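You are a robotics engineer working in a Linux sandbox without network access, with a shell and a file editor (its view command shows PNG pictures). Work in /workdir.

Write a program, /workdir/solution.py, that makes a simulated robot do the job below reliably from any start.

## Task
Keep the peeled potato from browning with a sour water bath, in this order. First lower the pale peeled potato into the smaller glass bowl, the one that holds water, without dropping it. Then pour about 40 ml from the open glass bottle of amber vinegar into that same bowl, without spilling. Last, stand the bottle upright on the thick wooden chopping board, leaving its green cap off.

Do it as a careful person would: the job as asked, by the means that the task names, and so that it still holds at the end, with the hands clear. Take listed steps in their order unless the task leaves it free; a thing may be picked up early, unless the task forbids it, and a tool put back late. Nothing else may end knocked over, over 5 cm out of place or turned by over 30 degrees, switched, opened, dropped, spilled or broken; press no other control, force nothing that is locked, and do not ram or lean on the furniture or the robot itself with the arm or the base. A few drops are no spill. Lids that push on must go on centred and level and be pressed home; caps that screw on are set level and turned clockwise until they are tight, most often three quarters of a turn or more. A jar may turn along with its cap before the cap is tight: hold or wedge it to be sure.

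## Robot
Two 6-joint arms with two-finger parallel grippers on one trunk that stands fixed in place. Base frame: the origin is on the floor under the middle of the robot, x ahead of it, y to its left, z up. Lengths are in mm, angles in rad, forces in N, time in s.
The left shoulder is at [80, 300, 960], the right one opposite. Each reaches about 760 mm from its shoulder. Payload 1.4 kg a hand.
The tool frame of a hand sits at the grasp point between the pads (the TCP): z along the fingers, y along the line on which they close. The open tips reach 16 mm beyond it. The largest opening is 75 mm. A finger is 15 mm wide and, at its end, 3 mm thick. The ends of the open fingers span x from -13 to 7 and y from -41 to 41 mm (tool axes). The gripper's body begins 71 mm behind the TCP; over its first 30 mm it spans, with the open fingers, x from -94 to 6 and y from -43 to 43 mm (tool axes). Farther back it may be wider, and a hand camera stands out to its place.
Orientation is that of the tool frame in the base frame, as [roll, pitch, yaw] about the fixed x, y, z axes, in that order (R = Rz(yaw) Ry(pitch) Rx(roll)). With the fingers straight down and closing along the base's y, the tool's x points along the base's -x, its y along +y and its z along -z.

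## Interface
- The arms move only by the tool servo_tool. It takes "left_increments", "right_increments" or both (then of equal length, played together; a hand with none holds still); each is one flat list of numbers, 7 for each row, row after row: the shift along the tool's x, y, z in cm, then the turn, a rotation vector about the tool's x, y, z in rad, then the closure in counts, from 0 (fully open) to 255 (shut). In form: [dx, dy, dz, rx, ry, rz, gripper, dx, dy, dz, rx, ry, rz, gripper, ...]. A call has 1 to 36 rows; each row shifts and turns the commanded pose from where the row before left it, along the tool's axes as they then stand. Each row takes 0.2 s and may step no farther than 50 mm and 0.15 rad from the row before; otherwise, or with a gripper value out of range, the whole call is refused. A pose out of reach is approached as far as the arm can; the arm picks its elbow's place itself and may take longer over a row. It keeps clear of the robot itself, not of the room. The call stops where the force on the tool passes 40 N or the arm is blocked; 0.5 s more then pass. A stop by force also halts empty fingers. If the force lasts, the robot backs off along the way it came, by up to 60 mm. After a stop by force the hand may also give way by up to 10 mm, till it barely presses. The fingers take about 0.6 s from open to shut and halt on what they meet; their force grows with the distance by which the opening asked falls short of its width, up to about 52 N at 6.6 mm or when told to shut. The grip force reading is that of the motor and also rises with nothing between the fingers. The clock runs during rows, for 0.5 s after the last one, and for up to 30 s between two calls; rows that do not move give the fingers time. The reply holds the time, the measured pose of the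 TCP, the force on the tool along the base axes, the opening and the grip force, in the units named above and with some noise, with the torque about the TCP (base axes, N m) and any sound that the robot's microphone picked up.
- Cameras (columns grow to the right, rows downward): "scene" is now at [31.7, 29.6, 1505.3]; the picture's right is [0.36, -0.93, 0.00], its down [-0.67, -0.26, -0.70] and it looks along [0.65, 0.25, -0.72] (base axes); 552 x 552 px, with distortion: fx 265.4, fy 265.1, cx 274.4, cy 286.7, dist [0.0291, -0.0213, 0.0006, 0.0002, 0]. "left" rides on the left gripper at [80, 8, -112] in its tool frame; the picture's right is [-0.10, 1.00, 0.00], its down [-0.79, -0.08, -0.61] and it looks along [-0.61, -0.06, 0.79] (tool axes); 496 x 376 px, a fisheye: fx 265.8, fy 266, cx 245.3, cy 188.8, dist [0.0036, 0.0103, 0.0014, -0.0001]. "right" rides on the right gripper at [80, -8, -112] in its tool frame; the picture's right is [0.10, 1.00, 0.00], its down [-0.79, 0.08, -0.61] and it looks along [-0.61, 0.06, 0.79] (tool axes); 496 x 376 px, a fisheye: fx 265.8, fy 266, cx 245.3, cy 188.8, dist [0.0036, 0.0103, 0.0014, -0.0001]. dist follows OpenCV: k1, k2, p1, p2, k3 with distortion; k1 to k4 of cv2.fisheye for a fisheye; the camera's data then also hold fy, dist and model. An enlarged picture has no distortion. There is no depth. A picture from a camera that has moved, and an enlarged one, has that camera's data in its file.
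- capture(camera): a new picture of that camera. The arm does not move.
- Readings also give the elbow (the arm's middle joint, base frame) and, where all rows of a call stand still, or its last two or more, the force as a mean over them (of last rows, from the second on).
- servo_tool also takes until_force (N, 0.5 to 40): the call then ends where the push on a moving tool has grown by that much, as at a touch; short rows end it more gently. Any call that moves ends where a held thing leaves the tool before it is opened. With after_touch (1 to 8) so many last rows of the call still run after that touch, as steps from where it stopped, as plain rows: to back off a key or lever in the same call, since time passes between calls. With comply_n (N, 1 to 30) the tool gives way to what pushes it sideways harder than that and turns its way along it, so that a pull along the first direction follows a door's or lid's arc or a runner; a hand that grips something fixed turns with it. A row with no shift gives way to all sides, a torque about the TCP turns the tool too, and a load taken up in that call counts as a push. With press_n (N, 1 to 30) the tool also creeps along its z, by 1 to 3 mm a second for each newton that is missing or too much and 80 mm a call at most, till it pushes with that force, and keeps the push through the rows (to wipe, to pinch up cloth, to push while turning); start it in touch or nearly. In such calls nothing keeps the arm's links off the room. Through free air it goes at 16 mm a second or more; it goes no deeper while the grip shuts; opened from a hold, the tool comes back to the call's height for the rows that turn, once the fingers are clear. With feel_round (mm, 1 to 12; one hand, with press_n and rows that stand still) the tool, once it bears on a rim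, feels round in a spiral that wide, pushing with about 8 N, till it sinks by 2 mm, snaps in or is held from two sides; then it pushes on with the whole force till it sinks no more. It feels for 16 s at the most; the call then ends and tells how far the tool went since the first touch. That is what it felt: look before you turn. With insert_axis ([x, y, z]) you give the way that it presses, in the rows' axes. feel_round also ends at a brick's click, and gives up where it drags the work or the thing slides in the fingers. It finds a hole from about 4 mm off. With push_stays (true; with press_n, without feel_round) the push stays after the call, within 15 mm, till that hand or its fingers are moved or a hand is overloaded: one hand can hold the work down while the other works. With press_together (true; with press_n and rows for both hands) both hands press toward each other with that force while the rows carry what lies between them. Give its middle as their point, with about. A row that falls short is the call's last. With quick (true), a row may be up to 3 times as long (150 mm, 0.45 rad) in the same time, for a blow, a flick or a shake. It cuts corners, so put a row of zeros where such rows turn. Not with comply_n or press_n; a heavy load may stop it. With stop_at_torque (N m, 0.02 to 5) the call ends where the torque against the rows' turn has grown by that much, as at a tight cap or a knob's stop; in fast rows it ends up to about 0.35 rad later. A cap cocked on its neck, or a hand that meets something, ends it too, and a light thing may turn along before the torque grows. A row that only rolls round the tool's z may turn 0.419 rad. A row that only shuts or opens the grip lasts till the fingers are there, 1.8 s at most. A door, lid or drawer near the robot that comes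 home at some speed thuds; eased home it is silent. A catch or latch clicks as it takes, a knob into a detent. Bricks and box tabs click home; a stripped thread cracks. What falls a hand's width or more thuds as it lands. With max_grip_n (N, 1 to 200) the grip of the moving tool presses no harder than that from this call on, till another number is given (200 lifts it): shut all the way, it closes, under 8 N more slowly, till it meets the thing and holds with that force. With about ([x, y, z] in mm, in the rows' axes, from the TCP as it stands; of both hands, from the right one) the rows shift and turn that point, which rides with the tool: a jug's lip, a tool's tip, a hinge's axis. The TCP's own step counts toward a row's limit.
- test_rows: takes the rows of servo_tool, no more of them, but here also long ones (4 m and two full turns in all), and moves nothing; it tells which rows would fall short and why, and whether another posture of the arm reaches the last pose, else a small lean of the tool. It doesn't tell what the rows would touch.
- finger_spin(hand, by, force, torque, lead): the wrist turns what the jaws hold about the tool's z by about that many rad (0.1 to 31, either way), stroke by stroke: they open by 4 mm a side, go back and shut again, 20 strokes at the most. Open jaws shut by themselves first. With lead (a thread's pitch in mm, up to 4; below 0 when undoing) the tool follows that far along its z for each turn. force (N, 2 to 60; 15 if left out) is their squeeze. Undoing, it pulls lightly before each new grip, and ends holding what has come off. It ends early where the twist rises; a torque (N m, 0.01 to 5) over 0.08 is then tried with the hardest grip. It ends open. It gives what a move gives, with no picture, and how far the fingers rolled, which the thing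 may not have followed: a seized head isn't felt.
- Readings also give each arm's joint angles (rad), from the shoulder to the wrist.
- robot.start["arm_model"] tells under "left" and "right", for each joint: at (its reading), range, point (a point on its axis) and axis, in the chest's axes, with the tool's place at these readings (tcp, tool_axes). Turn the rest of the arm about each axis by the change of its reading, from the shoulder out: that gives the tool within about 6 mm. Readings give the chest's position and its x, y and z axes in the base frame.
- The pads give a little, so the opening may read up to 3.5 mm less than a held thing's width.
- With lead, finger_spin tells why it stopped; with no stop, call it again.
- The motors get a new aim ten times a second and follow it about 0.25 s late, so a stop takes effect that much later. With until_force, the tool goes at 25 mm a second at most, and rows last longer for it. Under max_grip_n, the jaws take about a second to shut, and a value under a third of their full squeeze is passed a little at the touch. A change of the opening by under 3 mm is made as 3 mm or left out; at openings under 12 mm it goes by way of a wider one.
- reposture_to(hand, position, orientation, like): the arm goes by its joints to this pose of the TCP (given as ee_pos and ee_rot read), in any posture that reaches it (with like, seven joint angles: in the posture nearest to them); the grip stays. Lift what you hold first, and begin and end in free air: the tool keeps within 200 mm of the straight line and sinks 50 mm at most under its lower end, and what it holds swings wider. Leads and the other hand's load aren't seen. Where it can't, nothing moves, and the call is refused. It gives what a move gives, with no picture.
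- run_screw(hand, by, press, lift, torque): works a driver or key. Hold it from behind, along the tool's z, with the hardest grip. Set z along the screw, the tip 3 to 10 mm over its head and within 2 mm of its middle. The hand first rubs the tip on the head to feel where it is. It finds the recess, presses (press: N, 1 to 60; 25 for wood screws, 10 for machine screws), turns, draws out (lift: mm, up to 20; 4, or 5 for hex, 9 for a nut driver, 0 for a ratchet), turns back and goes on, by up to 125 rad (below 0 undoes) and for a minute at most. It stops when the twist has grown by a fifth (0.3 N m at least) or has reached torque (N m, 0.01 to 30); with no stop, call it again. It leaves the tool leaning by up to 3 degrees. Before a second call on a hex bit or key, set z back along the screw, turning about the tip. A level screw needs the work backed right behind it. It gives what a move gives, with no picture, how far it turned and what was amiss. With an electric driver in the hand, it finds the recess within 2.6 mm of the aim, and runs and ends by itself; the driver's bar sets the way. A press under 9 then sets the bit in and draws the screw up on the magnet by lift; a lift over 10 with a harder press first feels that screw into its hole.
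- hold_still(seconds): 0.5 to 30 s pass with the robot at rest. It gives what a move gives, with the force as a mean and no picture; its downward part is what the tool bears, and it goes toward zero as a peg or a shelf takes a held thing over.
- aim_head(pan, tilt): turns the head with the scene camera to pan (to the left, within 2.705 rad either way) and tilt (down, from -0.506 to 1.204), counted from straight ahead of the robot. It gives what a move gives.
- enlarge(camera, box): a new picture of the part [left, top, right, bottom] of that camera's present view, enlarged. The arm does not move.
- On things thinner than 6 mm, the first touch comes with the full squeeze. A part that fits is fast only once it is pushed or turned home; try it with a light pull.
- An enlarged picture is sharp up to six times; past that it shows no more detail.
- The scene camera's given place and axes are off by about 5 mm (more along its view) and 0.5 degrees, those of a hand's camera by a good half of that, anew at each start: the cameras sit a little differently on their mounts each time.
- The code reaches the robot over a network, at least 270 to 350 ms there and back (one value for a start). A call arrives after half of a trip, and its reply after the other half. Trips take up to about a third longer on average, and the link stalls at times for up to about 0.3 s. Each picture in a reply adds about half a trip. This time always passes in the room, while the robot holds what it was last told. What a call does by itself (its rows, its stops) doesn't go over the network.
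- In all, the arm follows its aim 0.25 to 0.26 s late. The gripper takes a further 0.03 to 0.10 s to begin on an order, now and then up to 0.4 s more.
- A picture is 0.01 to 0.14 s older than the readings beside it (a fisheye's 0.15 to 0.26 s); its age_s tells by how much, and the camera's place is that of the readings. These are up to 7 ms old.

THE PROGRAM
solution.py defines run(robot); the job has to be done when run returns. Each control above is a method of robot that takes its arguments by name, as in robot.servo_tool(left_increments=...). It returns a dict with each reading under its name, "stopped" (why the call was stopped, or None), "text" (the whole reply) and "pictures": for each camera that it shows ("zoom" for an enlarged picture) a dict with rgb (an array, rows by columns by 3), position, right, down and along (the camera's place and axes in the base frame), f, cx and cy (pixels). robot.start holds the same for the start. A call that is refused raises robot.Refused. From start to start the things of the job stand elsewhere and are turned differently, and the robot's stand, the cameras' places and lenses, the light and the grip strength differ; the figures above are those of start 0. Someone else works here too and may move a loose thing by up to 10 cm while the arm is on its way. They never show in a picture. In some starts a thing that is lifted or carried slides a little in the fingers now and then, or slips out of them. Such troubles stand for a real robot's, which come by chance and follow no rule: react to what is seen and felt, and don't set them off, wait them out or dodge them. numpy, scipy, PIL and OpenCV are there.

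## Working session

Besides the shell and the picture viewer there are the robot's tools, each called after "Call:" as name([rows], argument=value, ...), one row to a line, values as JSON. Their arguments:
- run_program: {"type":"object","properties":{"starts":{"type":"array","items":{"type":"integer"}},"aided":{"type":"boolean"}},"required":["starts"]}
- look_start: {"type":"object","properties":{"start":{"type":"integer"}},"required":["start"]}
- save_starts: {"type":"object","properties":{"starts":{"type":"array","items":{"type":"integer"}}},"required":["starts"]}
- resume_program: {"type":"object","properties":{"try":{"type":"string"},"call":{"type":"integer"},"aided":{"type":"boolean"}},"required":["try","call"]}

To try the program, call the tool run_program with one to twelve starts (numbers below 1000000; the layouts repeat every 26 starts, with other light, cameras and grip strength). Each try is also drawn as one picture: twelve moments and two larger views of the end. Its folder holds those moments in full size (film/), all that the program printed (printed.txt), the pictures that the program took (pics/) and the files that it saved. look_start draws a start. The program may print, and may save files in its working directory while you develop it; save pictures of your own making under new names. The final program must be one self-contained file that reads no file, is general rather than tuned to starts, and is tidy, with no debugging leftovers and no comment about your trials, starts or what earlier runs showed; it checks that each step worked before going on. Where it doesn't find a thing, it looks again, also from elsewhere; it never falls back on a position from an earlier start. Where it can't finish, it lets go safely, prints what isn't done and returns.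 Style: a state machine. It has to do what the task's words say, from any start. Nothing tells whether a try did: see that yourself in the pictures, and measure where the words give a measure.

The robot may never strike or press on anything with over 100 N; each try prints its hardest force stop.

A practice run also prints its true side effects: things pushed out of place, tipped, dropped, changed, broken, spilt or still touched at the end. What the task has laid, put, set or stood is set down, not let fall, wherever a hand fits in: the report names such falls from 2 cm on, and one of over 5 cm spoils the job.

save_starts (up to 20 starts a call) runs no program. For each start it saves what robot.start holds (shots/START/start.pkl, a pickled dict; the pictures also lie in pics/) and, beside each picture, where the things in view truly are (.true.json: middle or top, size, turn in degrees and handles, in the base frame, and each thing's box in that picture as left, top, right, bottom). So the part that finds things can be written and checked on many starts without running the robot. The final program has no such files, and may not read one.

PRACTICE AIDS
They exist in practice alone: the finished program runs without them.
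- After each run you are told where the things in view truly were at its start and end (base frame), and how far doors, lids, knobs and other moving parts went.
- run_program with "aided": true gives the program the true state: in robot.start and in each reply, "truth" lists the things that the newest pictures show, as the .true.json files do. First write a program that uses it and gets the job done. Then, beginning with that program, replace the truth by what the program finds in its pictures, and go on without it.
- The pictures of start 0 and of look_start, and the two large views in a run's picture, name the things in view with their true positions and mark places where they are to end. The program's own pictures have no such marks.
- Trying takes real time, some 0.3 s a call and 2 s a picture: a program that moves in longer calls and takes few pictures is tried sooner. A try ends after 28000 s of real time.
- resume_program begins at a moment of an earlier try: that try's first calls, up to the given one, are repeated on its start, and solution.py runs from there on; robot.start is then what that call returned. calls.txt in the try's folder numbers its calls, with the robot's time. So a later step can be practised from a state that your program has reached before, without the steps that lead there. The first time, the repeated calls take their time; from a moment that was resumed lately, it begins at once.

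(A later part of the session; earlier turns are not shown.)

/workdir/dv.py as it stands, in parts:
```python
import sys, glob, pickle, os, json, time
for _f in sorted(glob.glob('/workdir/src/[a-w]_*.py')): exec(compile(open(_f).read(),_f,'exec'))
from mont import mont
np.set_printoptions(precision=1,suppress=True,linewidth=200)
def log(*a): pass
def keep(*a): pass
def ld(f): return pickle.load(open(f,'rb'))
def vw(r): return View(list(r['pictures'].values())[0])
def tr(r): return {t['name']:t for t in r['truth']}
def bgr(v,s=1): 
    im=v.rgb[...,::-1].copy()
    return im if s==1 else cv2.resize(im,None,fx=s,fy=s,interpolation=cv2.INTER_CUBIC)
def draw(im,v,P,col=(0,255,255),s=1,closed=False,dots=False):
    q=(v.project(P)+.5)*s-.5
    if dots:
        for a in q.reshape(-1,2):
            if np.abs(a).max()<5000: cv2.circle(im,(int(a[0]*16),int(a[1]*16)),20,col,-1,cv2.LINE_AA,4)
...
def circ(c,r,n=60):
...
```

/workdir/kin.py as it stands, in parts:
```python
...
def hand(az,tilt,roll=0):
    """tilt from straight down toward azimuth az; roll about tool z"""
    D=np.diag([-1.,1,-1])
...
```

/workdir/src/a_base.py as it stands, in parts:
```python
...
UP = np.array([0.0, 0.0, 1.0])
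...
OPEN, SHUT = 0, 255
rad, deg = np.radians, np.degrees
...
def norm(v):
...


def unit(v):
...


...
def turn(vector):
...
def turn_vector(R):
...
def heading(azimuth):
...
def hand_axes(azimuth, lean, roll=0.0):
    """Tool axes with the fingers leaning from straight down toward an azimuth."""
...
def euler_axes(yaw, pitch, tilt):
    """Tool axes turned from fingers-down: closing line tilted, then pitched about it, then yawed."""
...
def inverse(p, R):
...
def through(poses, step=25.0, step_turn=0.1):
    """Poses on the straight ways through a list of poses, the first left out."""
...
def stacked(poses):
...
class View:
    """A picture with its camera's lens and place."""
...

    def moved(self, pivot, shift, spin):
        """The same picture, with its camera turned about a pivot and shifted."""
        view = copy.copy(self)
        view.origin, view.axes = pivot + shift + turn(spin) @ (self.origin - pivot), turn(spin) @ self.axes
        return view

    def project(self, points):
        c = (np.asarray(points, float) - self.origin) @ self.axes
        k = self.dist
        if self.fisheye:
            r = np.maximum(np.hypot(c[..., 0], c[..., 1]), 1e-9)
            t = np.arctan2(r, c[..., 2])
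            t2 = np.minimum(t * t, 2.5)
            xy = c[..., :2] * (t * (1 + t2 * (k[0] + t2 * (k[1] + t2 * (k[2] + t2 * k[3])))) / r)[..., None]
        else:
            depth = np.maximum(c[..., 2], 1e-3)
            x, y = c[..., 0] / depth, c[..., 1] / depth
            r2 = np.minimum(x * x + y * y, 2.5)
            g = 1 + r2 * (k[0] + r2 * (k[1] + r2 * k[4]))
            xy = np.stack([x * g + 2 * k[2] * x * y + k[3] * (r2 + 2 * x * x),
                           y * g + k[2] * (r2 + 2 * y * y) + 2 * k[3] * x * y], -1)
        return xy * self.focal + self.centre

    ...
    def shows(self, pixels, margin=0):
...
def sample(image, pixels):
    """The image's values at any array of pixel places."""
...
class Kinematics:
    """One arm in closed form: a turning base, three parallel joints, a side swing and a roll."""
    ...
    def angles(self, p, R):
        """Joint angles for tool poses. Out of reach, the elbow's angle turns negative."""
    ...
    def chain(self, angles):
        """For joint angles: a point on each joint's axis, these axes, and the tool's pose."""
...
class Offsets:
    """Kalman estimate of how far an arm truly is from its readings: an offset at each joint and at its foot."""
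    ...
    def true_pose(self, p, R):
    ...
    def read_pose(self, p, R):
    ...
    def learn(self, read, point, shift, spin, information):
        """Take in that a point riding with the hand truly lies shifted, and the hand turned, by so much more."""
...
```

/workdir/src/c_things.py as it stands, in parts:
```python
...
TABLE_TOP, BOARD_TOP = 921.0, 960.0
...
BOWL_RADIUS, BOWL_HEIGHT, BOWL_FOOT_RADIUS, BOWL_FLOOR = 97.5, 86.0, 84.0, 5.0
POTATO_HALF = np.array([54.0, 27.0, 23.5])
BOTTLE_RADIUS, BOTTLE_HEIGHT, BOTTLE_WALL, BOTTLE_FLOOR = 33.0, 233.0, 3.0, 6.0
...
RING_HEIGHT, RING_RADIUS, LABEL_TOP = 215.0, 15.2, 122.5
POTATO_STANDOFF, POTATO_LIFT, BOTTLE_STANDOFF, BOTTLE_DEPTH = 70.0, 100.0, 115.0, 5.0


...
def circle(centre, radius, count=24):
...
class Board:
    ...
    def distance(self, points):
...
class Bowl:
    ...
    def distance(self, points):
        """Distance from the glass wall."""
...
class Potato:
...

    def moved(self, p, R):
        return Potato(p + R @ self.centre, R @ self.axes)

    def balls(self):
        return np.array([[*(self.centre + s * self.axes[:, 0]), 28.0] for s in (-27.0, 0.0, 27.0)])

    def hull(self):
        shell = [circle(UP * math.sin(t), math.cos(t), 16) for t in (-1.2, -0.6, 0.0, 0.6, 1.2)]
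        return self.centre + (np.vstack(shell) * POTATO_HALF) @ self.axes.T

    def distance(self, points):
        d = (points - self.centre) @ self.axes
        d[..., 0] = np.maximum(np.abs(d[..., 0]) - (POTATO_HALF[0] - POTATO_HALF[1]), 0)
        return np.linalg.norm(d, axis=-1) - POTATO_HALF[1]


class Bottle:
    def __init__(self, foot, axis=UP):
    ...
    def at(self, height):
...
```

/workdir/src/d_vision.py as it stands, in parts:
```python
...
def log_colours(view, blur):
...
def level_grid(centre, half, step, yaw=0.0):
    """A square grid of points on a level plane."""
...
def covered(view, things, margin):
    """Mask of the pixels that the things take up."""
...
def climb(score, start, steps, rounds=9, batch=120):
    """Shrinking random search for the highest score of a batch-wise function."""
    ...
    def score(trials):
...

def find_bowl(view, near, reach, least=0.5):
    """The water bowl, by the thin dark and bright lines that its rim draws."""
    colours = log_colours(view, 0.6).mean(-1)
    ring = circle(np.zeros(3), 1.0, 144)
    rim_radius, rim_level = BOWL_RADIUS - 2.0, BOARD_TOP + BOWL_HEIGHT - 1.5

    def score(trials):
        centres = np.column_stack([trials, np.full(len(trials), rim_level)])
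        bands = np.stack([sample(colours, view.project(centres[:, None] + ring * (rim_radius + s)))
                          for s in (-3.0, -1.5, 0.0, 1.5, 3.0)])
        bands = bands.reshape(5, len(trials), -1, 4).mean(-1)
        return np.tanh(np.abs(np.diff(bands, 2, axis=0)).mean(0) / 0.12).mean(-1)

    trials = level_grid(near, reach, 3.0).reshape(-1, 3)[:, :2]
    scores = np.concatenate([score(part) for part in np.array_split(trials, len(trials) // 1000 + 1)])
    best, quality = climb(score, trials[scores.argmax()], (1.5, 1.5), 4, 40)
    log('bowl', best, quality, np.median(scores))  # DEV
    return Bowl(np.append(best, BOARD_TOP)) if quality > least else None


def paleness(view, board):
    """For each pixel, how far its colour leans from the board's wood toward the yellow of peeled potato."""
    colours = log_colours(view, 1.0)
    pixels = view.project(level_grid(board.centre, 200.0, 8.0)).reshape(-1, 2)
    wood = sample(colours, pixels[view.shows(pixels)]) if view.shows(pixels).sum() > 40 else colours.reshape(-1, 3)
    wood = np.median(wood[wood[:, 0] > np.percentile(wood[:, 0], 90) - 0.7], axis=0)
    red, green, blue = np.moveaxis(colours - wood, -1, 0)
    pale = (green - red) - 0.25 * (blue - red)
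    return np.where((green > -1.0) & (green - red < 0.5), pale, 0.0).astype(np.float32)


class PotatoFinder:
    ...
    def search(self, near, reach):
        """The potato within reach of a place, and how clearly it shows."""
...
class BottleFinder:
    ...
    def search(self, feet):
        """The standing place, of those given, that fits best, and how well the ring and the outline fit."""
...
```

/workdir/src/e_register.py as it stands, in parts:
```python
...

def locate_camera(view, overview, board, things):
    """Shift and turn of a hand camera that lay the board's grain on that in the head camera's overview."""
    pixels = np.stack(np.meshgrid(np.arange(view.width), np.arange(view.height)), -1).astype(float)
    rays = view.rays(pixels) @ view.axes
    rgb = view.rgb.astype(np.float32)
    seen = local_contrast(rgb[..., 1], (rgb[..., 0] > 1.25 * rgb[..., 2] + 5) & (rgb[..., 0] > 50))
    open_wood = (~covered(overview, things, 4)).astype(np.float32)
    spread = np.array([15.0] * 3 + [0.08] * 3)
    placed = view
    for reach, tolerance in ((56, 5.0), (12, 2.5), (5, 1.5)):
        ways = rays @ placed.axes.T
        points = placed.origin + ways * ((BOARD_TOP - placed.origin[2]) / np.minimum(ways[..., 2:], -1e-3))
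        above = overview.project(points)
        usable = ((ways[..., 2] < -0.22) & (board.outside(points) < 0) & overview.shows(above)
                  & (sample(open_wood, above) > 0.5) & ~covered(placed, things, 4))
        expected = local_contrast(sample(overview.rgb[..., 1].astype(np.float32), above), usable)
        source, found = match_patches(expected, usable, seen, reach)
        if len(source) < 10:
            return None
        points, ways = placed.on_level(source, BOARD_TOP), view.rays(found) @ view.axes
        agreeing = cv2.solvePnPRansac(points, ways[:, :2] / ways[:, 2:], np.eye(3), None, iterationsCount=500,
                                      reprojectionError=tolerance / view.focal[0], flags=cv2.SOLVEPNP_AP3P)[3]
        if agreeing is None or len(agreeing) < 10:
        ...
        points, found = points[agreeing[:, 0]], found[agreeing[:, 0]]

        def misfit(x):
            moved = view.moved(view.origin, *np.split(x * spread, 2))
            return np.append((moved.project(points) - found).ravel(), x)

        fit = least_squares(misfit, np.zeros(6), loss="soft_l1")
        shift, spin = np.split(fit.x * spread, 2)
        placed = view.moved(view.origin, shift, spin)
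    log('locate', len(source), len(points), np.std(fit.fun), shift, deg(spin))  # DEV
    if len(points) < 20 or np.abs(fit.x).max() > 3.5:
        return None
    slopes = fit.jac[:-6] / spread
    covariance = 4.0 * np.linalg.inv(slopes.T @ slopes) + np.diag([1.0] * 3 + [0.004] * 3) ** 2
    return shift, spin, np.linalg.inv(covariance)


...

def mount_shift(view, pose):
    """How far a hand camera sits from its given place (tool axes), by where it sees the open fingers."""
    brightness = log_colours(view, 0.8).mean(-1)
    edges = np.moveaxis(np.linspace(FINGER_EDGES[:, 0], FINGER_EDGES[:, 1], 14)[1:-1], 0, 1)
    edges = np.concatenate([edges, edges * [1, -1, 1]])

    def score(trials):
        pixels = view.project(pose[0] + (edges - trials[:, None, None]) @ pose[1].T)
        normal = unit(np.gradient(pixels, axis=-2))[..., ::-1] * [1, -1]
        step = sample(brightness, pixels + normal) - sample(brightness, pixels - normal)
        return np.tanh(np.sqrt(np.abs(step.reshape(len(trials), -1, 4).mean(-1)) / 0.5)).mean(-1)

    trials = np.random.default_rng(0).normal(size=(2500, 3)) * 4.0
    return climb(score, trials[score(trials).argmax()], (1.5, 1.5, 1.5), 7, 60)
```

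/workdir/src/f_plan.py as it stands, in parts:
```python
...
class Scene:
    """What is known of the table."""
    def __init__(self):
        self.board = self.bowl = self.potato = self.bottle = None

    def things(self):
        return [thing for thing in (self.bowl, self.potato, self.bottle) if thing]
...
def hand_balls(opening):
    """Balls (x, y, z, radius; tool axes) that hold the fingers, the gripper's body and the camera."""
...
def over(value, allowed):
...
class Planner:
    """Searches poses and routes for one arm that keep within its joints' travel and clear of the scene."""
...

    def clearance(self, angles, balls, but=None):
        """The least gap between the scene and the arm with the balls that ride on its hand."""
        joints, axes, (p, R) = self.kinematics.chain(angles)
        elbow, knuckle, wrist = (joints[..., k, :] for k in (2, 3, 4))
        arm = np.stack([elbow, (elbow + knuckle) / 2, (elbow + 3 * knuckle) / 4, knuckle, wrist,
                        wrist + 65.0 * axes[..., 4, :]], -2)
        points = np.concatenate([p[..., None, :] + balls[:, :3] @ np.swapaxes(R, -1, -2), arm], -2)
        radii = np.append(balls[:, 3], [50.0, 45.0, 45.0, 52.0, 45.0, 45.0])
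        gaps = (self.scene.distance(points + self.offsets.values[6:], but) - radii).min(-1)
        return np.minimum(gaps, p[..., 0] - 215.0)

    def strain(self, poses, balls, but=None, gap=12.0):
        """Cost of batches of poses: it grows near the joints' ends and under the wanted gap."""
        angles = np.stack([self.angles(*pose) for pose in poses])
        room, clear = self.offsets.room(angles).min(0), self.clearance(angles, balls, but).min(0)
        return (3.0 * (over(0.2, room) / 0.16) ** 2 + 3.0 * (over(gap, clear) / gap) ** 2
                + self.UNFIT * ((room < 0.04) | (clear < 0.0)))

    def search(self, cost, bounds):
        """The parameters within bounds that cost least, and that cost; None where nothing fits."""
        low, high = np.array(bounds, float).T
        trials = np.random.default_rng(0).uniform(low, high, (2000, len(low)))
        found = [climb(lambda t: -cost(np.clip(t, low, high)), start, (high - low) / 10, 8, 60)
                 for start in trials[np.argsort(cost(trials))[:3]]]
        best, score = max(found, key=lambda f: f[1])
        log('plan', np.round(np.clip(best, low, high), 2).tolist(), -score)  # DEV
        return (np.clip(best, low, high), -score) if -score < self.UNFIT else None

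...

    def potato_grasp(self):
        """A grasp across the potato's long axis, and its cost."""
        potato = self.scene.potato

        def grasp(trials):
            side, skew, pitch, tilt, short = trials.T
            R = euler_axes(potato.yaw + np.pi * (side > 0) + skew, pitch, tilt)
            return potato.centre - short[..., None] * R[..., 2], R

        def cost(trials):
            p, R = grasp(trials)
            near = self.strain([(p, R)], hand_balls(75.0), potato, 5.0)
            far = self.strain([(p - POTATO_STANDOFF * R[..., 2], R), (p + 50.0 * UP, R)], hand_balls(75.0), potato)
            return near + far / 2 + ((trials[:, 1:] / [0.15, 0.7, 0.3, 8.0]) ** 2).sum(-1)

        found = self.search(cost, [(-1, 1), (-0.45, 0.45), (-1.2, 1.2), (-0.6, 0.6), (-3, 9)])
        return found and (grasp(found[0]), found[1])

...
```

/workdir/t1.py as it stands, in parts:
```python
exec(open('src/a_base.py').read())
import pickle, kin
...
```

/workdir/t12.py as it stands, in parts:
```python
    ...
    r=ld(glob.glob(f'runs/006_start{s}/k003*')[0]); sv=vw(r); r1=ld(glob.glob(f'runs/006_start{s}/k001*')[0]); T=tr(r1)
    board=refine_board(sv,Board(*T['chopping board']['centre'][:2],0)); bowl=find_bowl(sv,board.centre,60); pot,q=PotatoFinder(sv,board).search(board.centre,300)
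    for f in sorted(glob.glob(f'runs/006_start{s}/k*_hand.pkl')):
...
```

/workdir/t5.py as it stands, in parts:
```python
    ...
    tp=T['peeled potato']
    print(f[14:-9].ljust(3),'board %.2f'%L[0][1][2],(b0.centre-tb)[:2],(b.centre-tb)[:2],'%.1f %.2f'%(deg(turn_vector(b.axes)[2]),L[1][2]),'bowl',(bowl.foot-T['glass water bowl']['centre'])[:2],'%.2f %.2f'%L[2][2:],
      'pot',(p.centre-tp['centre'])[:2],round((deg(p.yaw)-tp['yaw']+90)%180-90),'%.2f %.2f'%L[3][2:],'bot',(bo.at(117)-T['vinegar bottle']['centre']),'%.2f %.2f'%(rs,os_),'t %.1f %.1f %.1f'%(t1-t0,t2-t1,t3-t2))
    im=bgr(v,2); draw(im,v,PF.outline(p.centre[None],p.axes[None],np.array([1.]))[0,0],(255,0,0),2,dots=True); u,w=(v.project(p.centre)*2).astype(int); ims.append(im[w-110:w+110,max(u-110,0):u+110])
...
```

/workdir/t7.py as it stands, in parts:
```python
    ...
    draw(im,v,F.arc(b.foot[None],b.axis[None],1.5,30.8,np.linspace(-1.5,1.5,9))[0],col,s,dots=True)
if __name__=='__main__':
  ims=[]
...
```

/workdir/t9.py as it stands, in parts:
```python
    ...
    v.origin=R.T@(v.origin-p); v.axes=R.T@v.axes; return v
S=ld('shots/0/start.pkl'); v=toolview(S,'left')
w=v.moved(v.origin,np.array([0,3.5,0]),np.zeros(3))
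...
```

View /workdir/dbg/b.png

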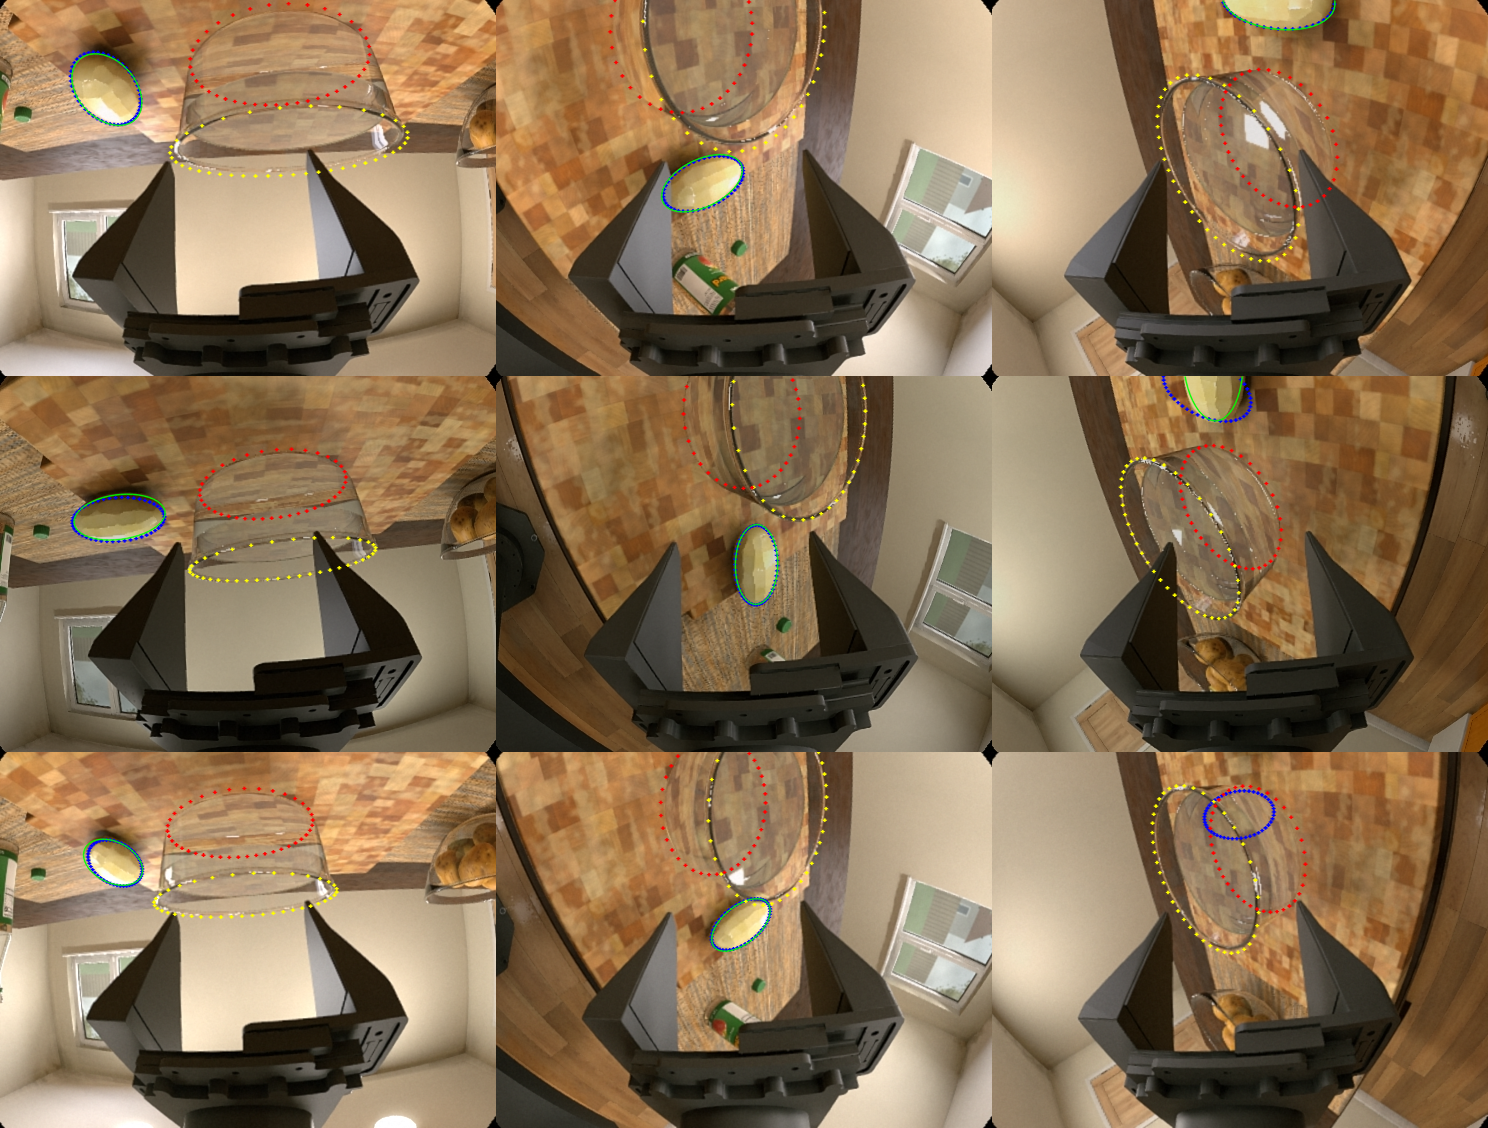

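```bash
cd /workdir; python3 - <<'E'
s=open('src/a_base.py').read()
i=s.index("    def moved(self, pivot"); j=s.index("    def project(self")
s=s[:i]+'''    def moved(self, p, R):
        view = copy.copy(self)
        view.origin, view.axes = p + R @ self.origin, R @ self.axes
        return view

    def nudged(self, shift, spin):
        """The same picture, with its camera shifted and turned in place."""
        return self.moved(self.origin + shift - turn(spin) @ self.origin, turn(spin))

    def box(self, points, margin):
        """The part of the picture, of the picture's own shape, that holds the points."""
        pixels, size = self.project(points).reshape(-1, 2), np.array([self.width, self.height])
        half = size / 2 * np.clip(((np.ptp(pixels, axis=0) + 2 * margin) / size).max(), 1 / 6, 1.0)
        middle = np.clip((pixels.min(0) + pixels.max(0)) / 2, half, size - half)
        return [int(round(v)) for v in (*(middle - half), *(middle + half))]

'''+s[j:]
open('src/a_base.py','w').write(s)

s=open('src/e_register.py').read()
s=s.replace("view.moved(view.origin, *np.split(x * spread, 2))","view.nudged(*np.split(x * spread, 2))").replace("view.moved(view.origin, shift, spin)","view.nudged(shift, spin)")
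s=s.replace('def locate_camera(view, overview, board, things):','def locate_camera(view, scene):')
s=s.replace("    open_wood = (~covered(overview, things, 4)).astype(np.float32)\n","    overview, board, things = scene.overview, scene.board, scene.things()\n")
s=s.replace("sample(open_wood, above)","sample(scene.open_wood, above)")
open('src/e_register.py','w').write(s)

s=open('src/d_vision.py').read()
s=s.replace('def find_bowl(view, near, reach, least=0.5):\n    """The water bowl, by the thin dark and bright lines that its rim draws."""\n    colours = log_colours(view, 0.6).mean(-1)\n',
 'def find_bowl(view, near, reach, hidden):\n    """The water bowl, by the thin dark and bright lines that its rim draws, and how clearly it shows."""\n    colours, free = log_colours(view, 0.6).mean(-1), (~hidden).astype(np.float32)\n')
s=s.replace('''        return np.tanh(np.abs(np.diff(bands, 2, axis=0)).mean(0) / 0.12).mean(-1)
''','''        pixels = view.project(centres[:, None] + ring[1::4] * rim_radius)
        usable = sample(free, pixels) * view.shows(pixels, 3)
        lines = np.tanh(np.abs(np.diff(bands, 2, axis=0)).mean(0) / 0.12)
        return (lines * usable).sum(-1) / np.maximum(usable.sum(-1), 14.0)
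''')
s=s.replace("    return Bowl(np.append(best, BOARD_TOP)) if quality > least else None\n","    return Bowl(np.append(best, BOARD_TOP)), quality\n")
open('src/d_vision.py','w').write(s)

s=open('src/f_plan.py').read()
s=s.replace("        self.board = self.bowl = self.potato = self.bottle = None\n","        self.board = self.bowl = self.potato = self.bottle = None\n        self.overview = self.open_wood = None\n")
i=s.index("    def clearance(self"); j=s.index("    def strain(self")
s=s[:i]+'''    def body(self, angles, balls):
        """Middles and radii of balls that hold the forearm and wrist, with those that ride on the hand."""
        joints, axes, (p, R) = self.kinematics.chain(angles)
        elbow, knuckle, wrist = (joints[..., k, :] for k in (2, 3, 4))
        arm = np.stack([elbow, (3 * elbow + knuckle) / 4, (elbow + knuckle) / 2, (elbow + 3 * knuckle) / 4,
                        knuckle, wrist, wrist + 65.0 * axes[..., 4, :]], -2)
        points = np.concatenate([p[..., None, :] + balls[:, :3] @ np.swapaxes(R, -1, -2), arm], -2)
        return points + self.offsets.values[6:], np.append(balls[:, 3], [50.0, 45.0, 45.0, 45.0, 52.0, 45.0, 45.0])

    def clearance(self, angles, balls, but=None):
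        """The least gap between the arm and the scene or the robot's trunk."""
        points, radii = self.body(angles, balls)
        trunk = np.hypot(over(points[..., 0], 100.0), over(np.abs(points[..., 1]), 170.0))[..., :len(balls)]
        return np.minimum((self.scene.distance(points, but) - radii).min(-1), (trunk - balls[:, 3]).min(-1))

'''+s[j:]
i=s.index("    def potato_grasp(self")
s=s[:i]+'''    def leaned(self, p, R, more):
        """Batches of poses with the fingers leaning more outward, as a wrist needs it higher up."""
        return p, turn(more[..., None] * unit(np.cross(p - self.kinematics.base, UP))) @ R

    def board_view(self, camera):
        """A pose well clear of everything, from which the hand camera looks steeply on open wood."""
        scene = self.scene
        wood = level_grid(scene.board.centre, 180.0, 60.0).reshape(-1, 3)
        wood = wood[scene.bowl.distance(wood + 40.0 * UP) > 15.0]

        def view(trials):
            return trials[..., :3], hand_axes(*trials.T[3:])

        def cost(trials):
            p, R = view(trials)
            pixels = camera.project((wood - p[:, None]) @ R)
            steep = -unit(wood - (p + R @ camera.origin)[:, None])[..., 2]
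            seen = (steep * camera.shows(pixels, 20) * (pixels[..., 1] < 230)).mean(-1)
            return self.strain([(p, R)], hand_balls(75.0) + [0, 0, 0, 35.0], gap=20.0) - 10.0 * seen + trials[:, 5] ** 2

        found = self.search(cost, [(280, 450), (-200, 400), (1040, 1160), (-1.2, 1.2), (0.1, 1.0), (-1.2, 1.2)])
        return found and view(found[0])

    def potato_grasp(self):
        """Poses for a grasp across the potato's long axis: short of it, on it, and lifted."""
        potato = self.scene.potato

        def poses(trials):
            side, skew, pitch, tilt, short, more = trials.T
            R = euler_axes(potato.yaw + np.pi * (side > 0) + skew, pitch, tilt)
            p = potato.centre - short[..., None] * R[..., 2]
            return [self.leaned(p - 60.0 * R[..., 2] + 15.0 * UP, R, more / 2), (p, R), self.leaned(p + 50.0 * UP, R, more)]

        def cost(trials):
            before, grasp, lifted = poses(trials)
            return (self.strain([grasp], hand_balls(75.0), potato, 5.0) + self.strain([before, lifted], hand_balls(75.0), potato)
                    + ((trials[:, 1:] / [0.15, 0.7, 0.3, 8.0, 0.3]) ** 2).sum(-1))

        found = self.search(cost, [(-1, 1), (-0.45, 0.45), (-1.2, 1.2), (-0.6, 0.6), (-3, 9), (0, 0.4)])
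        return found and poses(found[0])

    def potato_release(self, held, opening):
        """Poses that lay the held potato (given in tool axes) into the bowl: above it, and on its floor."""
        def poses(trials):
            R = euler_axes(*trials.T[:3])
            height = BOWL_FLOOR + np.linalg.norm((R @ held.axes)[..., 2, :] * POTATO_HALF, axis=-1)
            p = self.scene.bowl.foot + np.stack([trials[..., 3], trials[..., 4], height], -1) - R @ held.centre
            return [self.leaned(p + (BOWL_HEIGHT + 20.0) * UP, R, trials[..., 5]), (p, R)]

        def cost(trials):
            above, lying = poses(trials)
            slope = (lying[1] @ held.axes)[:, 2, 0]
            midway = self.leaned(lying[0] + 40.0 * UP, lying[1], 0.4 * trials[:, 5])
            return (self.strain([above, midway, lying], hand_balls(opening), self.scene.potato)
                    + (slope / 0.25) ** 2 + ((trials[:, 3:] / [14.0, 14.0, 0.3]) ** 2).sum(-1))

        found = self.search(cost, [(-np.pi, np.pi), (-1.1, 1.1), (-0.8, 0.8), (-16, 16), (-16, 16), (0, 0.5)])
        return found and poses(found[0])

    def bottle_grasp(self):
        """The hand's axes, and the height on the bottle, for a grasp on its body from the side."""
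        bottle = self.scene.bottle
        way = bottle.foot - self.kinematics.base

        def grasp(trials):
            return hand_axes(math.atan2(way[1], way[0]) + trials[..., 0], trials[..., 1]), trials[..., 2]

        def cost(trials):
            poses = [beside(bottle, *grasp(trials), back, up) for back, up in ((0, 0), (60, 0), (120, 10), (35, 50))]
            usual = (((trials - [0.0, rad(67.0), 98.0]) / [0.5, 0.06, 6.0]) ** 2).sum(-1)
            return self.strain(poses, hand_balls(75.0), bottle, 20.0) + usual

        found = self.search(cost, [(-1.2, 1.2), (rad(60.0), rad(76.0)), (90.0, 112.0)])
        return found and grasp(found[0])

    def pour(self, held, tilts):
        """A way to tip the held bottle over the bowl: a function from the tilt to the hand's pose."""
        level = upright_axes(held)
        pivot = held.at(100.0)

        def pose(trials, tilt):
            azimuth, side, aside, inset, height = trials.T
            way = heading(azimuth + np.where(side > 0, 1, -1) * (np.pi / 2 + aside))
            place = self.scene.bowl.rim + height[..., None] * UP - way * (inset[..., None] + BOTTLE_HEIGHT - 100.0)
            R = turn(tilt * np.cross(UP, way)) @ turn(azimuth[..., None] * UP) @ level
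            return place - R @ pivot, R

        def cost(trials):
            balls = np.vstack([hand_balls(2 * BOTTLE_RADIUS), held.balls()])
            return (self.strain([pose(trials, tilt) for tilt in tilts], balls, gap=15.0)
                    + (((trials[:, 2:] - [0.0, 10.0, 30.0]) / [0.25, 20.0, 40.0]) ** 2).sum(-1))

        found = self.search(cost, [(-1.5, 1.2), (-1, 1), (-0.6, 0.6), (0, 35), (30, 130)])
        return found and (lambda tilt: pose(found[0], tilt))


def beside(bottle, R, height, back=0.0, up=0.0):
    """The pose that grasps a standing bottle at that height, drawn back level and raised."""
    return bottle.foot + np.multiply.outer(height + up, UP) + 5.0 * R[..., 2] - back * unit(R[..., 2] * [1, 1, 0]), R


def upright_axes(held):
    """The hand's axes with the held bottle upright and the fingers toward the base's x."""
    left = unit(np.cross(held.axis, UP))
    return np.array([np.cross(left, held.axis), left, held.axis])
'''
s=s.replace('''        """The parameters within bounds that cost least, and that cost; None where nothing fits."""''','''        """The parameters within bounds that cost least, and that cost; None where nothing fits."""''')
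s=s.replace("if -score < self.UNFIT else None","if -score < self.UNFIT / 2 else None")
open('src/f_plan.py','w').write(s)
s=open('src/c_things.py').read()
s=s.replace("POTATO_STANDOFF, POTATO_LIFT, BOTTLE_STANDOFF, BOTTLE_DEPTH = 70.0, 100.0, 115.0, 5.0\n","")
open('src/c_things.py','w').write(s)
E
git mv 2>/dev/null; mv src/b_arm.py src/g_arm.py
cat > src/g_arm.py <<'E'


# ---------------------------------------------------------------- the robot

class Setback(Exception):
    """A step did not work as planned."""


class Arm:
    """One arm: where it truly is, moves given as poses in the base frame, and its camera."""

    ROW_TIME, MOST_ROWS = 0.2, 36

    def __init__(self, robot, side, scene):
        self.robot, self.side, self.scene = robot, side, scene
        self.outward = 1.0 if side == "left" else -1.0
        self.offsets = Offsets(Kinematics(robot.start["arm_model"][side], np.array(robot.start["chest position"])))
        self.planner = Planner(self.offsets, scene)
        self.grip, self.held, self.mount = OPEN, None, None
        self.read(robot.start)
        self.camera = View(robot.start["pictures"][side]).moved(*inverse(*self.reading))

    def read(self, reply):
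        self.reading = (np.array(reply[self.side + "_ee_pos"], float),
                        Rotation.from_euler("xyz", reply[self.side + "_ee_rot"]).as_matrix())
        self.opening = reply[self.side + "_gripper_width"]
        self.stopped = reply["stopped"]
        self.reply = reply  # DEV

    @property
    def pose(self):
        return self.offsets.true_pose(*self.reading)

    def balls(self):
        return np.vstack([hand_balls(self.opening)] + ([self.held.balls()] if self.held else []))

    def hides(self, view):
        """Mask of the pixels of another camera's picture that this arm may cover."""
        mask = np.zeros((view.height, view.width), np.uint8)
        for point, radius in zip(*self.planner.body(self.planner.angles(*self.pose), self.balls())):
            depth = (point - view.origin) @ view.axes[:, 2]
            if depth > 100.0:
                cv2.circle(mask, np.clip(view.project(point), -5000, 5000).astype(int).tolist(),
                           int((radius + 8.0) * view.focal[0] / depth), 1, -1)
        return mask > 0

    def play(self, poses, **options):
        """One row for each pose, counted from where the hand is read to be. False if it was stopped."""
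        targets = [self.offsets.read_pose(*pose) for pose in poses]
        rows = [[*(R0.T @ (p1 - p0) / 10.0), *turn_vector(R0.T @ R1), self.grip]
                for (p0, R0), (p1, R1) in zip([self.reading] + targets, targets)]
        for first in range(0, len(rows), self.MOST_ROWS):
            flat = [float(v) for row in rows[first:first + self.MOST_ROWS] for v in row]
            self.read(self.robot.servo_tool(**{self.side + "_increments": flat}, **options))
            goal = poses[min(first + self.MOST_ROWS, len(poses)) - 1]  # DEV
            log('  move', self.side, len(flat) // 7, self.pose[0], 'err', self.pose[0] - goal[0], deg(turn_vector(self.pose[1] @ goal[1].T)), 'F', np.array(self.reply[self.side + '_contact_force']), 'w', self.opening, self.stopped, 't', self.reply['time_s'], [l for l in self.reply['text'].split('\n') if 'sound' in l or 'hear' in l])  # DEV
            if self.stopped:
                log(self.reply['text'])  # DEV
                return False
        return True

    def glide(self, waypoints, speed=160.0, spin=0.55, **options):
        """Through the waypoints at the given pace (mm/s, rad/s), easing in and out."""
        dense = [self.pose] + through([self.pose] + list(waypoints), 4.0, 0.02)
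        p, R = stacked(dense)
        turns = turn_vector(R[:-1].transpose(0, 2, 1) @ R[1:])
        steps = np.maximum(np.linalg.norm(np.diff(p, axis=0), axis=1) / speed, np.linalg.norm(turns, axis=1) / spin)
        clock = np.append(0.0, np.cumsum(steps + 1e-9))
        count = math.ceil(clock[-1] / self.ROW_TIME)
        count += 2 if count > 1 else 0
        pace = np.minimum(np.minimum(np.arange(1, count + 1), np.arange(count, 0, -1)), 3)
        places = np.interp(np.cumsum(pace) / pace.sum() * clock[-1], clock, np.arange(len(dense)))
        poses = []
        for place in places:
            k = min(int(place), len(dense) - 2)
            poses.append((p[k] + (p[k + 1] - p[k]) * (place - k), R[k] @ turn(turns[k] * (place - k))))
        return self.play(poses, **options)

    def go(self, waypoints, within=2.5, **pace):
        """Glide, then make up for sag and friction until the last pose is read as reached."""
        p, R = waypoints[-1]
        moving = self.glide(waypoints, **pace)
        for _ in range(3):
            if not moving or norm(p - self.pose[0]) <= within and norm(turn_vector(self.pose[1].T @ R)) <= 0.008 * within:
                break
            moving = self.glide([(p, R)], speed=60.0, spin=0.2)
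        if not moving or norm(p - self.pose[0]) > within + 15.0:
            raise Setback(f"the {self.side} arm did not get there ({self.stopped or 'it fell short'})")

    def travel(self, goal, within=4.0, **pace):
        """Go by a route that keeps clear of the scene, and keeps a held bottle upright."""
        upright = self.held.axis if isinstance(self.held, Bottle) else None
        route = self.planner.route(self.pose, goal, self.balls(), upright=upright)
        if route is None:
            raise Setback(f"the {self.side} arm found no free way")
        self.go(route, within, **pace)

    def set_grip(self, closure, rows=5, **options):
        self.grip = closure
        return self.play([self.pose] * rows, **options)

    def look(self, at=None):
        """The hand camera's picture, truly placed; enlarged round the points that are given."""
        if at is None:
            view = View(self.robot.capture(camera=self.side)["pictures"][self.side])
            R = view.axes @ self.camera.axes.T
            self.reading = (view.origin - R @ self.camera.origin, R)
        else:
            box = self.camera.nudged(self.mount, np.zeros(3)).moved(*self.pose).box(at, 8)
            view = View(self.robot.enlarge(camera=self.side, box=box)["pictures"]["zoom"])
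        view = view.moved(*inverse(*self.reading))
        if self.mount is None:
            self.mount = mount_shift(view)
        view = view.nudged(self.mount, np.zeros(3)).moved(*self.pose)
        keep(self.side, dict(view=vars(view), pose=self.pose, reading=self.reading, held=self.held and vars(self.held)))  # DEV
        return view

    def locate(self):
        """Look, and learn from the board's grain where the hand truly is. Gives the picture, and whether that worked."""
        view = self.look()
        found = locate_camera(view, self.scene)
        if found:
            in_hand = view.moved(*inverse(*self.pose))
            self.offsets.learn(self.reading, view.origin, *found)
            view = in_hand.moved(*self.pose)
        return view, found is not None
E
python3 - <<'E'
s=open('/workdir/src/e_register.py').read()
s=s.replace('def mount_shift(view, pose):\n    """How far a hand camera sits from its given place (tool axes), by where it sees the open fingers."""','def mount_shift(view):\n    """How far a hand camera (placed in tool axes) sits from its given place, by where it sees the open fingers."""')
s=s.replace("view.project(pose[0] + (edges - trials[:, None, None]) @ pose[1].T)","view.project(edges - trials[:, None, None])")
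s=s.replace("    return climb(score, trials[score(trials).argmax()], (1.5, 1.5, 1.5), 7, 60)\n","    shift, quality = climb(score, trials[score(trials).argmax()], (1.5, 1.5, 1.5), 7, 60)\n    log('mount', shift, quality)  # DEV\n    return shift\n")
open('/workdir/src/e_register.py','w').write(s)
E
cat > t11.py <<'E'
from dv import *
import dv
LAY=ld('layouts.pkl'); S=ld('shots/0/start.pkl')
def scene(s):
    T=LAY[s]; sc=Scene(); sc.board=Board(*T['chopping board']['centre'][:2],0); sc.bowl=Bowl([*T['glass water bowl']['centre'][:2],960]); tp=T['peeled potato']
    sc.potato=Potato(tp['centre'],turn(UP*rad(tp['yaw']))); sc.bottle=Bottle([*T['vinegar bottle']['centre'][:2],921]); return sc
class Rb: start=S
if __name__=='__main__':
  for s in range(26):
    sc=scene(s); t0=time.time(); L=[]; dv.log=lambda *a:L.append(a)
    A=Arm(Rb,'left',sc); P=A.planner; o=''
    def last(k,ang): x=np.array(L[-1][1]); x[ang]=deg(x[ang]); return ' %s%s %.1f'%(k,str(x.round().astype(int).tolist()).replace(' ',''),L[-1][2])
    v=P.board_view(A.camera); o+=last('v',[3,4,5])
    g=P.potato_grasp(); o+=last('g',[1,2,3,5])
    if g: held=sc.potato.moved(*inverse(*g[1])); r=P.potato_release(held,70.); o+=last('r',[0,1,2,5])
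    sc.potato=None; b=P.bottle_grasp(); o+=last('b',[0,1])
    if not b:
        B=Arm(Rb,'right',sc); b=B.planner.bottle_grasp(); o+=last('RB',[0,1])
    if b:
        held=sc.bottle.moved(*inverse(*beside(sc.bottle,*b))); sc.bottle=None; P.pour(held,rad([0,30,55,75,92])); o+=last('p',[0,2])
    print('%2d'%s,o,'%.1f'%(time.time()-t0))
E
python3 t11.py
```

```text
 0  v[373,287,1104,2,26,-3] -5.7 g[0,0,-26,3,2,6] 0.7 r[-4,-29,1,-2,-1,7] 0.2 b[13,67,98] 0.2 p[-38,1,-4,11,77] 1.5 1.3
 1  v[422,202,1103,-10,28,-14] -5.6 g[0,0,-36,-3,1,6] 1.0 r[7,-37,-1,-8,-3,11] 1.0 b[0,75,102] 116.1 RB[0,67,98] 0.0 p[-38,0,-4,11,77] 1.5 1.4
 2  v[414,263,1111,3,29,-3] -5.6 g[0,0,-41,5,3,6] 1.4 r[-4,-39,0,-5,-1,6] 0.7 b[9,67,98] 0.1 p[-38,0,-4,11,77] 1.5 1.2
 3  v[373,287,1104,2,26,-3] -5.7 g[0,2,-30,8,5,11] 1.6 r[3,-30,-4,-1,1,6] 0.1 b[10,76,94] 10.0 p[-7,0,-4,12,72] 1.3 1.2
 4  v[414,263,1111,3,29,-3] -5.6 g[0,-1,-38,-2,0,5] 1.0 r[8,-39,1,-7,1,8] 1.0 b[6,76,92] 198.5 RB[0,72,96] 2.3 p[-53,0,-5,13,75] 1.4 1.4
 5  v[414,263,1111,3,29,-3] -5.6 g[0,0,-44,-5,1,6] 1.4 r[13,-41,2,-5,2,7] 0.9 b[13,67,98] 0.2 p[-46,0,-4,11,77] 1.5 1.2
 6  v[414,263,1111,3,29,-3] -5.6 g[-1,1,-40,5,3,6] 1.3 r[-4,-39,0,-5,-1,6] 0.7 b[14,67,98] 0.3 p[-38,1,-4,11,77] 1.5 1.2
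 7  v[414,263,1111,3,29,-3] -5.6 g[0,-1,20,-3,3,7] 0.6 r[-70,-22,20,2,3,17] 8.0 b[12,74,100] 8.0 p[-50,0,-5,13,75] 1.5 1.2
 8  v[419,300,1107,7,28,1] -5.7 g[1,3,-44,6,1,2] 1.7 r[-8,-44,1,-2,1,4] 0.9 b[2,67,98] 0.0 p[-38,0,-4,11,77] 1.5 1.2
 9  v[414,263,1111,3,29,-3] -5.6 g[-1,0,-34,-3,2,6] 0.9 r[-10,-32,-2,-6,-1,13] 0.9 b[0,76,101] 173.7 RB[0,73,96] 3.9 p[-26,0,-5,14,73] 1.4 1.4
10  v[414,263,1111,3,29,-3] -5.6 g[1,10,-23,17,9,7] 4.7 r[-55,-28,14,4,-3,14] 1.0 b[3,76,96] 175.2 RB[0,67,98] 0.0 p[-38,0,-4,11,77] 1.5 1.4
11  v[422,202,1103,-10,28,-14] -5.6 g[0,1,-52,6,1,5] 1.9 r[-28,-44,-3,-2,0,6] 1.3 b[0,76,100] 120.1 RB[0,67,98] 0.0 p[-38,0,-4,11,77] 1.5 1.4
12  v[419,300,1107,7,28,1] -5.7 g[0,-4,-32,14,7,12] 3.0 r[6,-33,-3,-1,-1,11] 0.5 b[0,69,97] 0.5 p[-37,1,-4,12,76] 1.5 1.2
13  v[414,263,1111,3,29,-3] -5.6 g[0,0,-24,1,1,3] 0.4 r[-11,-29,-2,-6,-3,15] 1.2 b[11,67,98] 0.2 p[-38,1,-4,11,77] 1.5 1.1
14  v[414,263,1111,3,29,-3] -5.6 g[0,0,-34,-3,2,7] 0.9 r[-10,-32,-2,-6,-1,13] 0.9 b[12,67,98] 0.2 p[-46,0,-4,11,77] 1.5 1.0
15  v[414,263,1111,3,29,-3] -5.6 g[0,-2,-39,-2,1,5] 1.1 r[5,-40,2,-7,2,9] 1.0 b[0,76,101] 152.9 RB[0,71,97] 1.7 p[-9,0,-5,13,75] 1.5 1.2
16  v[437,251,1132,-10,33,-10] -5.5 g[1,1,-37,-2,2,5] 1.0 r[26,-40,-7,-2,-9,17] 2.0 b[9,67,98] 0.1 p[-27,1,-4,11,77] 1.5 0.9
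17  v[373,287,1104,2,26,-3] -5.7 g[1,-1,-36,-2,1,5] 1.0 r[3,-29,1,-2,2,8] 0.6 b[13,76,93] 114.3 RB[1,68,98] 0.1 p[-19,0,-4,11,77] 1.5 1.3
18  v[373,287,1104,2,26,-3] -5.7 g[-1,2,-42,9,4,0] 1.7 r[-7,-38,0,-6,0,2] 0.4 b[26,67,98] 0.9 p[-38,1,-4,11,77] 1.5 1.1
19  v[414,263,1111,3,29,-3] -5.6 g[1,-2,-54,13,7,10] 5.7 r[-17,-46,2,5,0,2] 1.2 b[11,68,99] 0.7 p[-36,1,-4,11,77] 1.5 1.1
20  v[414,263,1111,3,29,-3] -5.6 g[0,-1,0,9,5,15] 1.7 r[-59,-23,17,-1,1,15] 3.8 b[9,67,98] 0.1 p[-38,0,-4,11,77] 1.5 1.1
21  v[414,263,1111,3,29,-3] -5.6 g[-1,0,-21,5,0,3] 0.4 r[-11,-30,-1,-7,-4,14] 1.5 b[21,67,98] 0.6 p[-38,1,-4,11,77] 1.5 1.2
22  v[367,270,1109,3,28,-1] -5.7 g[1,1,-28,2,2,4] 0.6 r[5,-29,1,-2,2,9] 0.3 b[15,67,98] 0.3 p[-46,0,-4,11,77] 1.5 1.1
23  v[373,287,1104,2,26,-3] -5.7 g[1,-1,-23,0,0,2] 0.4 r[8,-26,0,-3,3,9] 0.5 b[22,67,98] 0.6 p[-38,1,-4,11,77] 1.5 1.1
24  v[419,300,1107,7,28,1] -5.7 g[1,-1,-24,-1,0,3] 0.4 r[-13,-29,2,-6,-3,14] 1.1 b[3,67,98] 0.0 p[-38,0,-4,11,77] 1.5 1.0
25  v[373,287,1104,2,26,-3] -5.7 g[0,0,-31,-2,2,7] 0.8 r[3,-29,1,-2,2,8] 0.3 b[11,67,98] 0.2 p[-38,1,-4,11,77] 1.5 1.1
```

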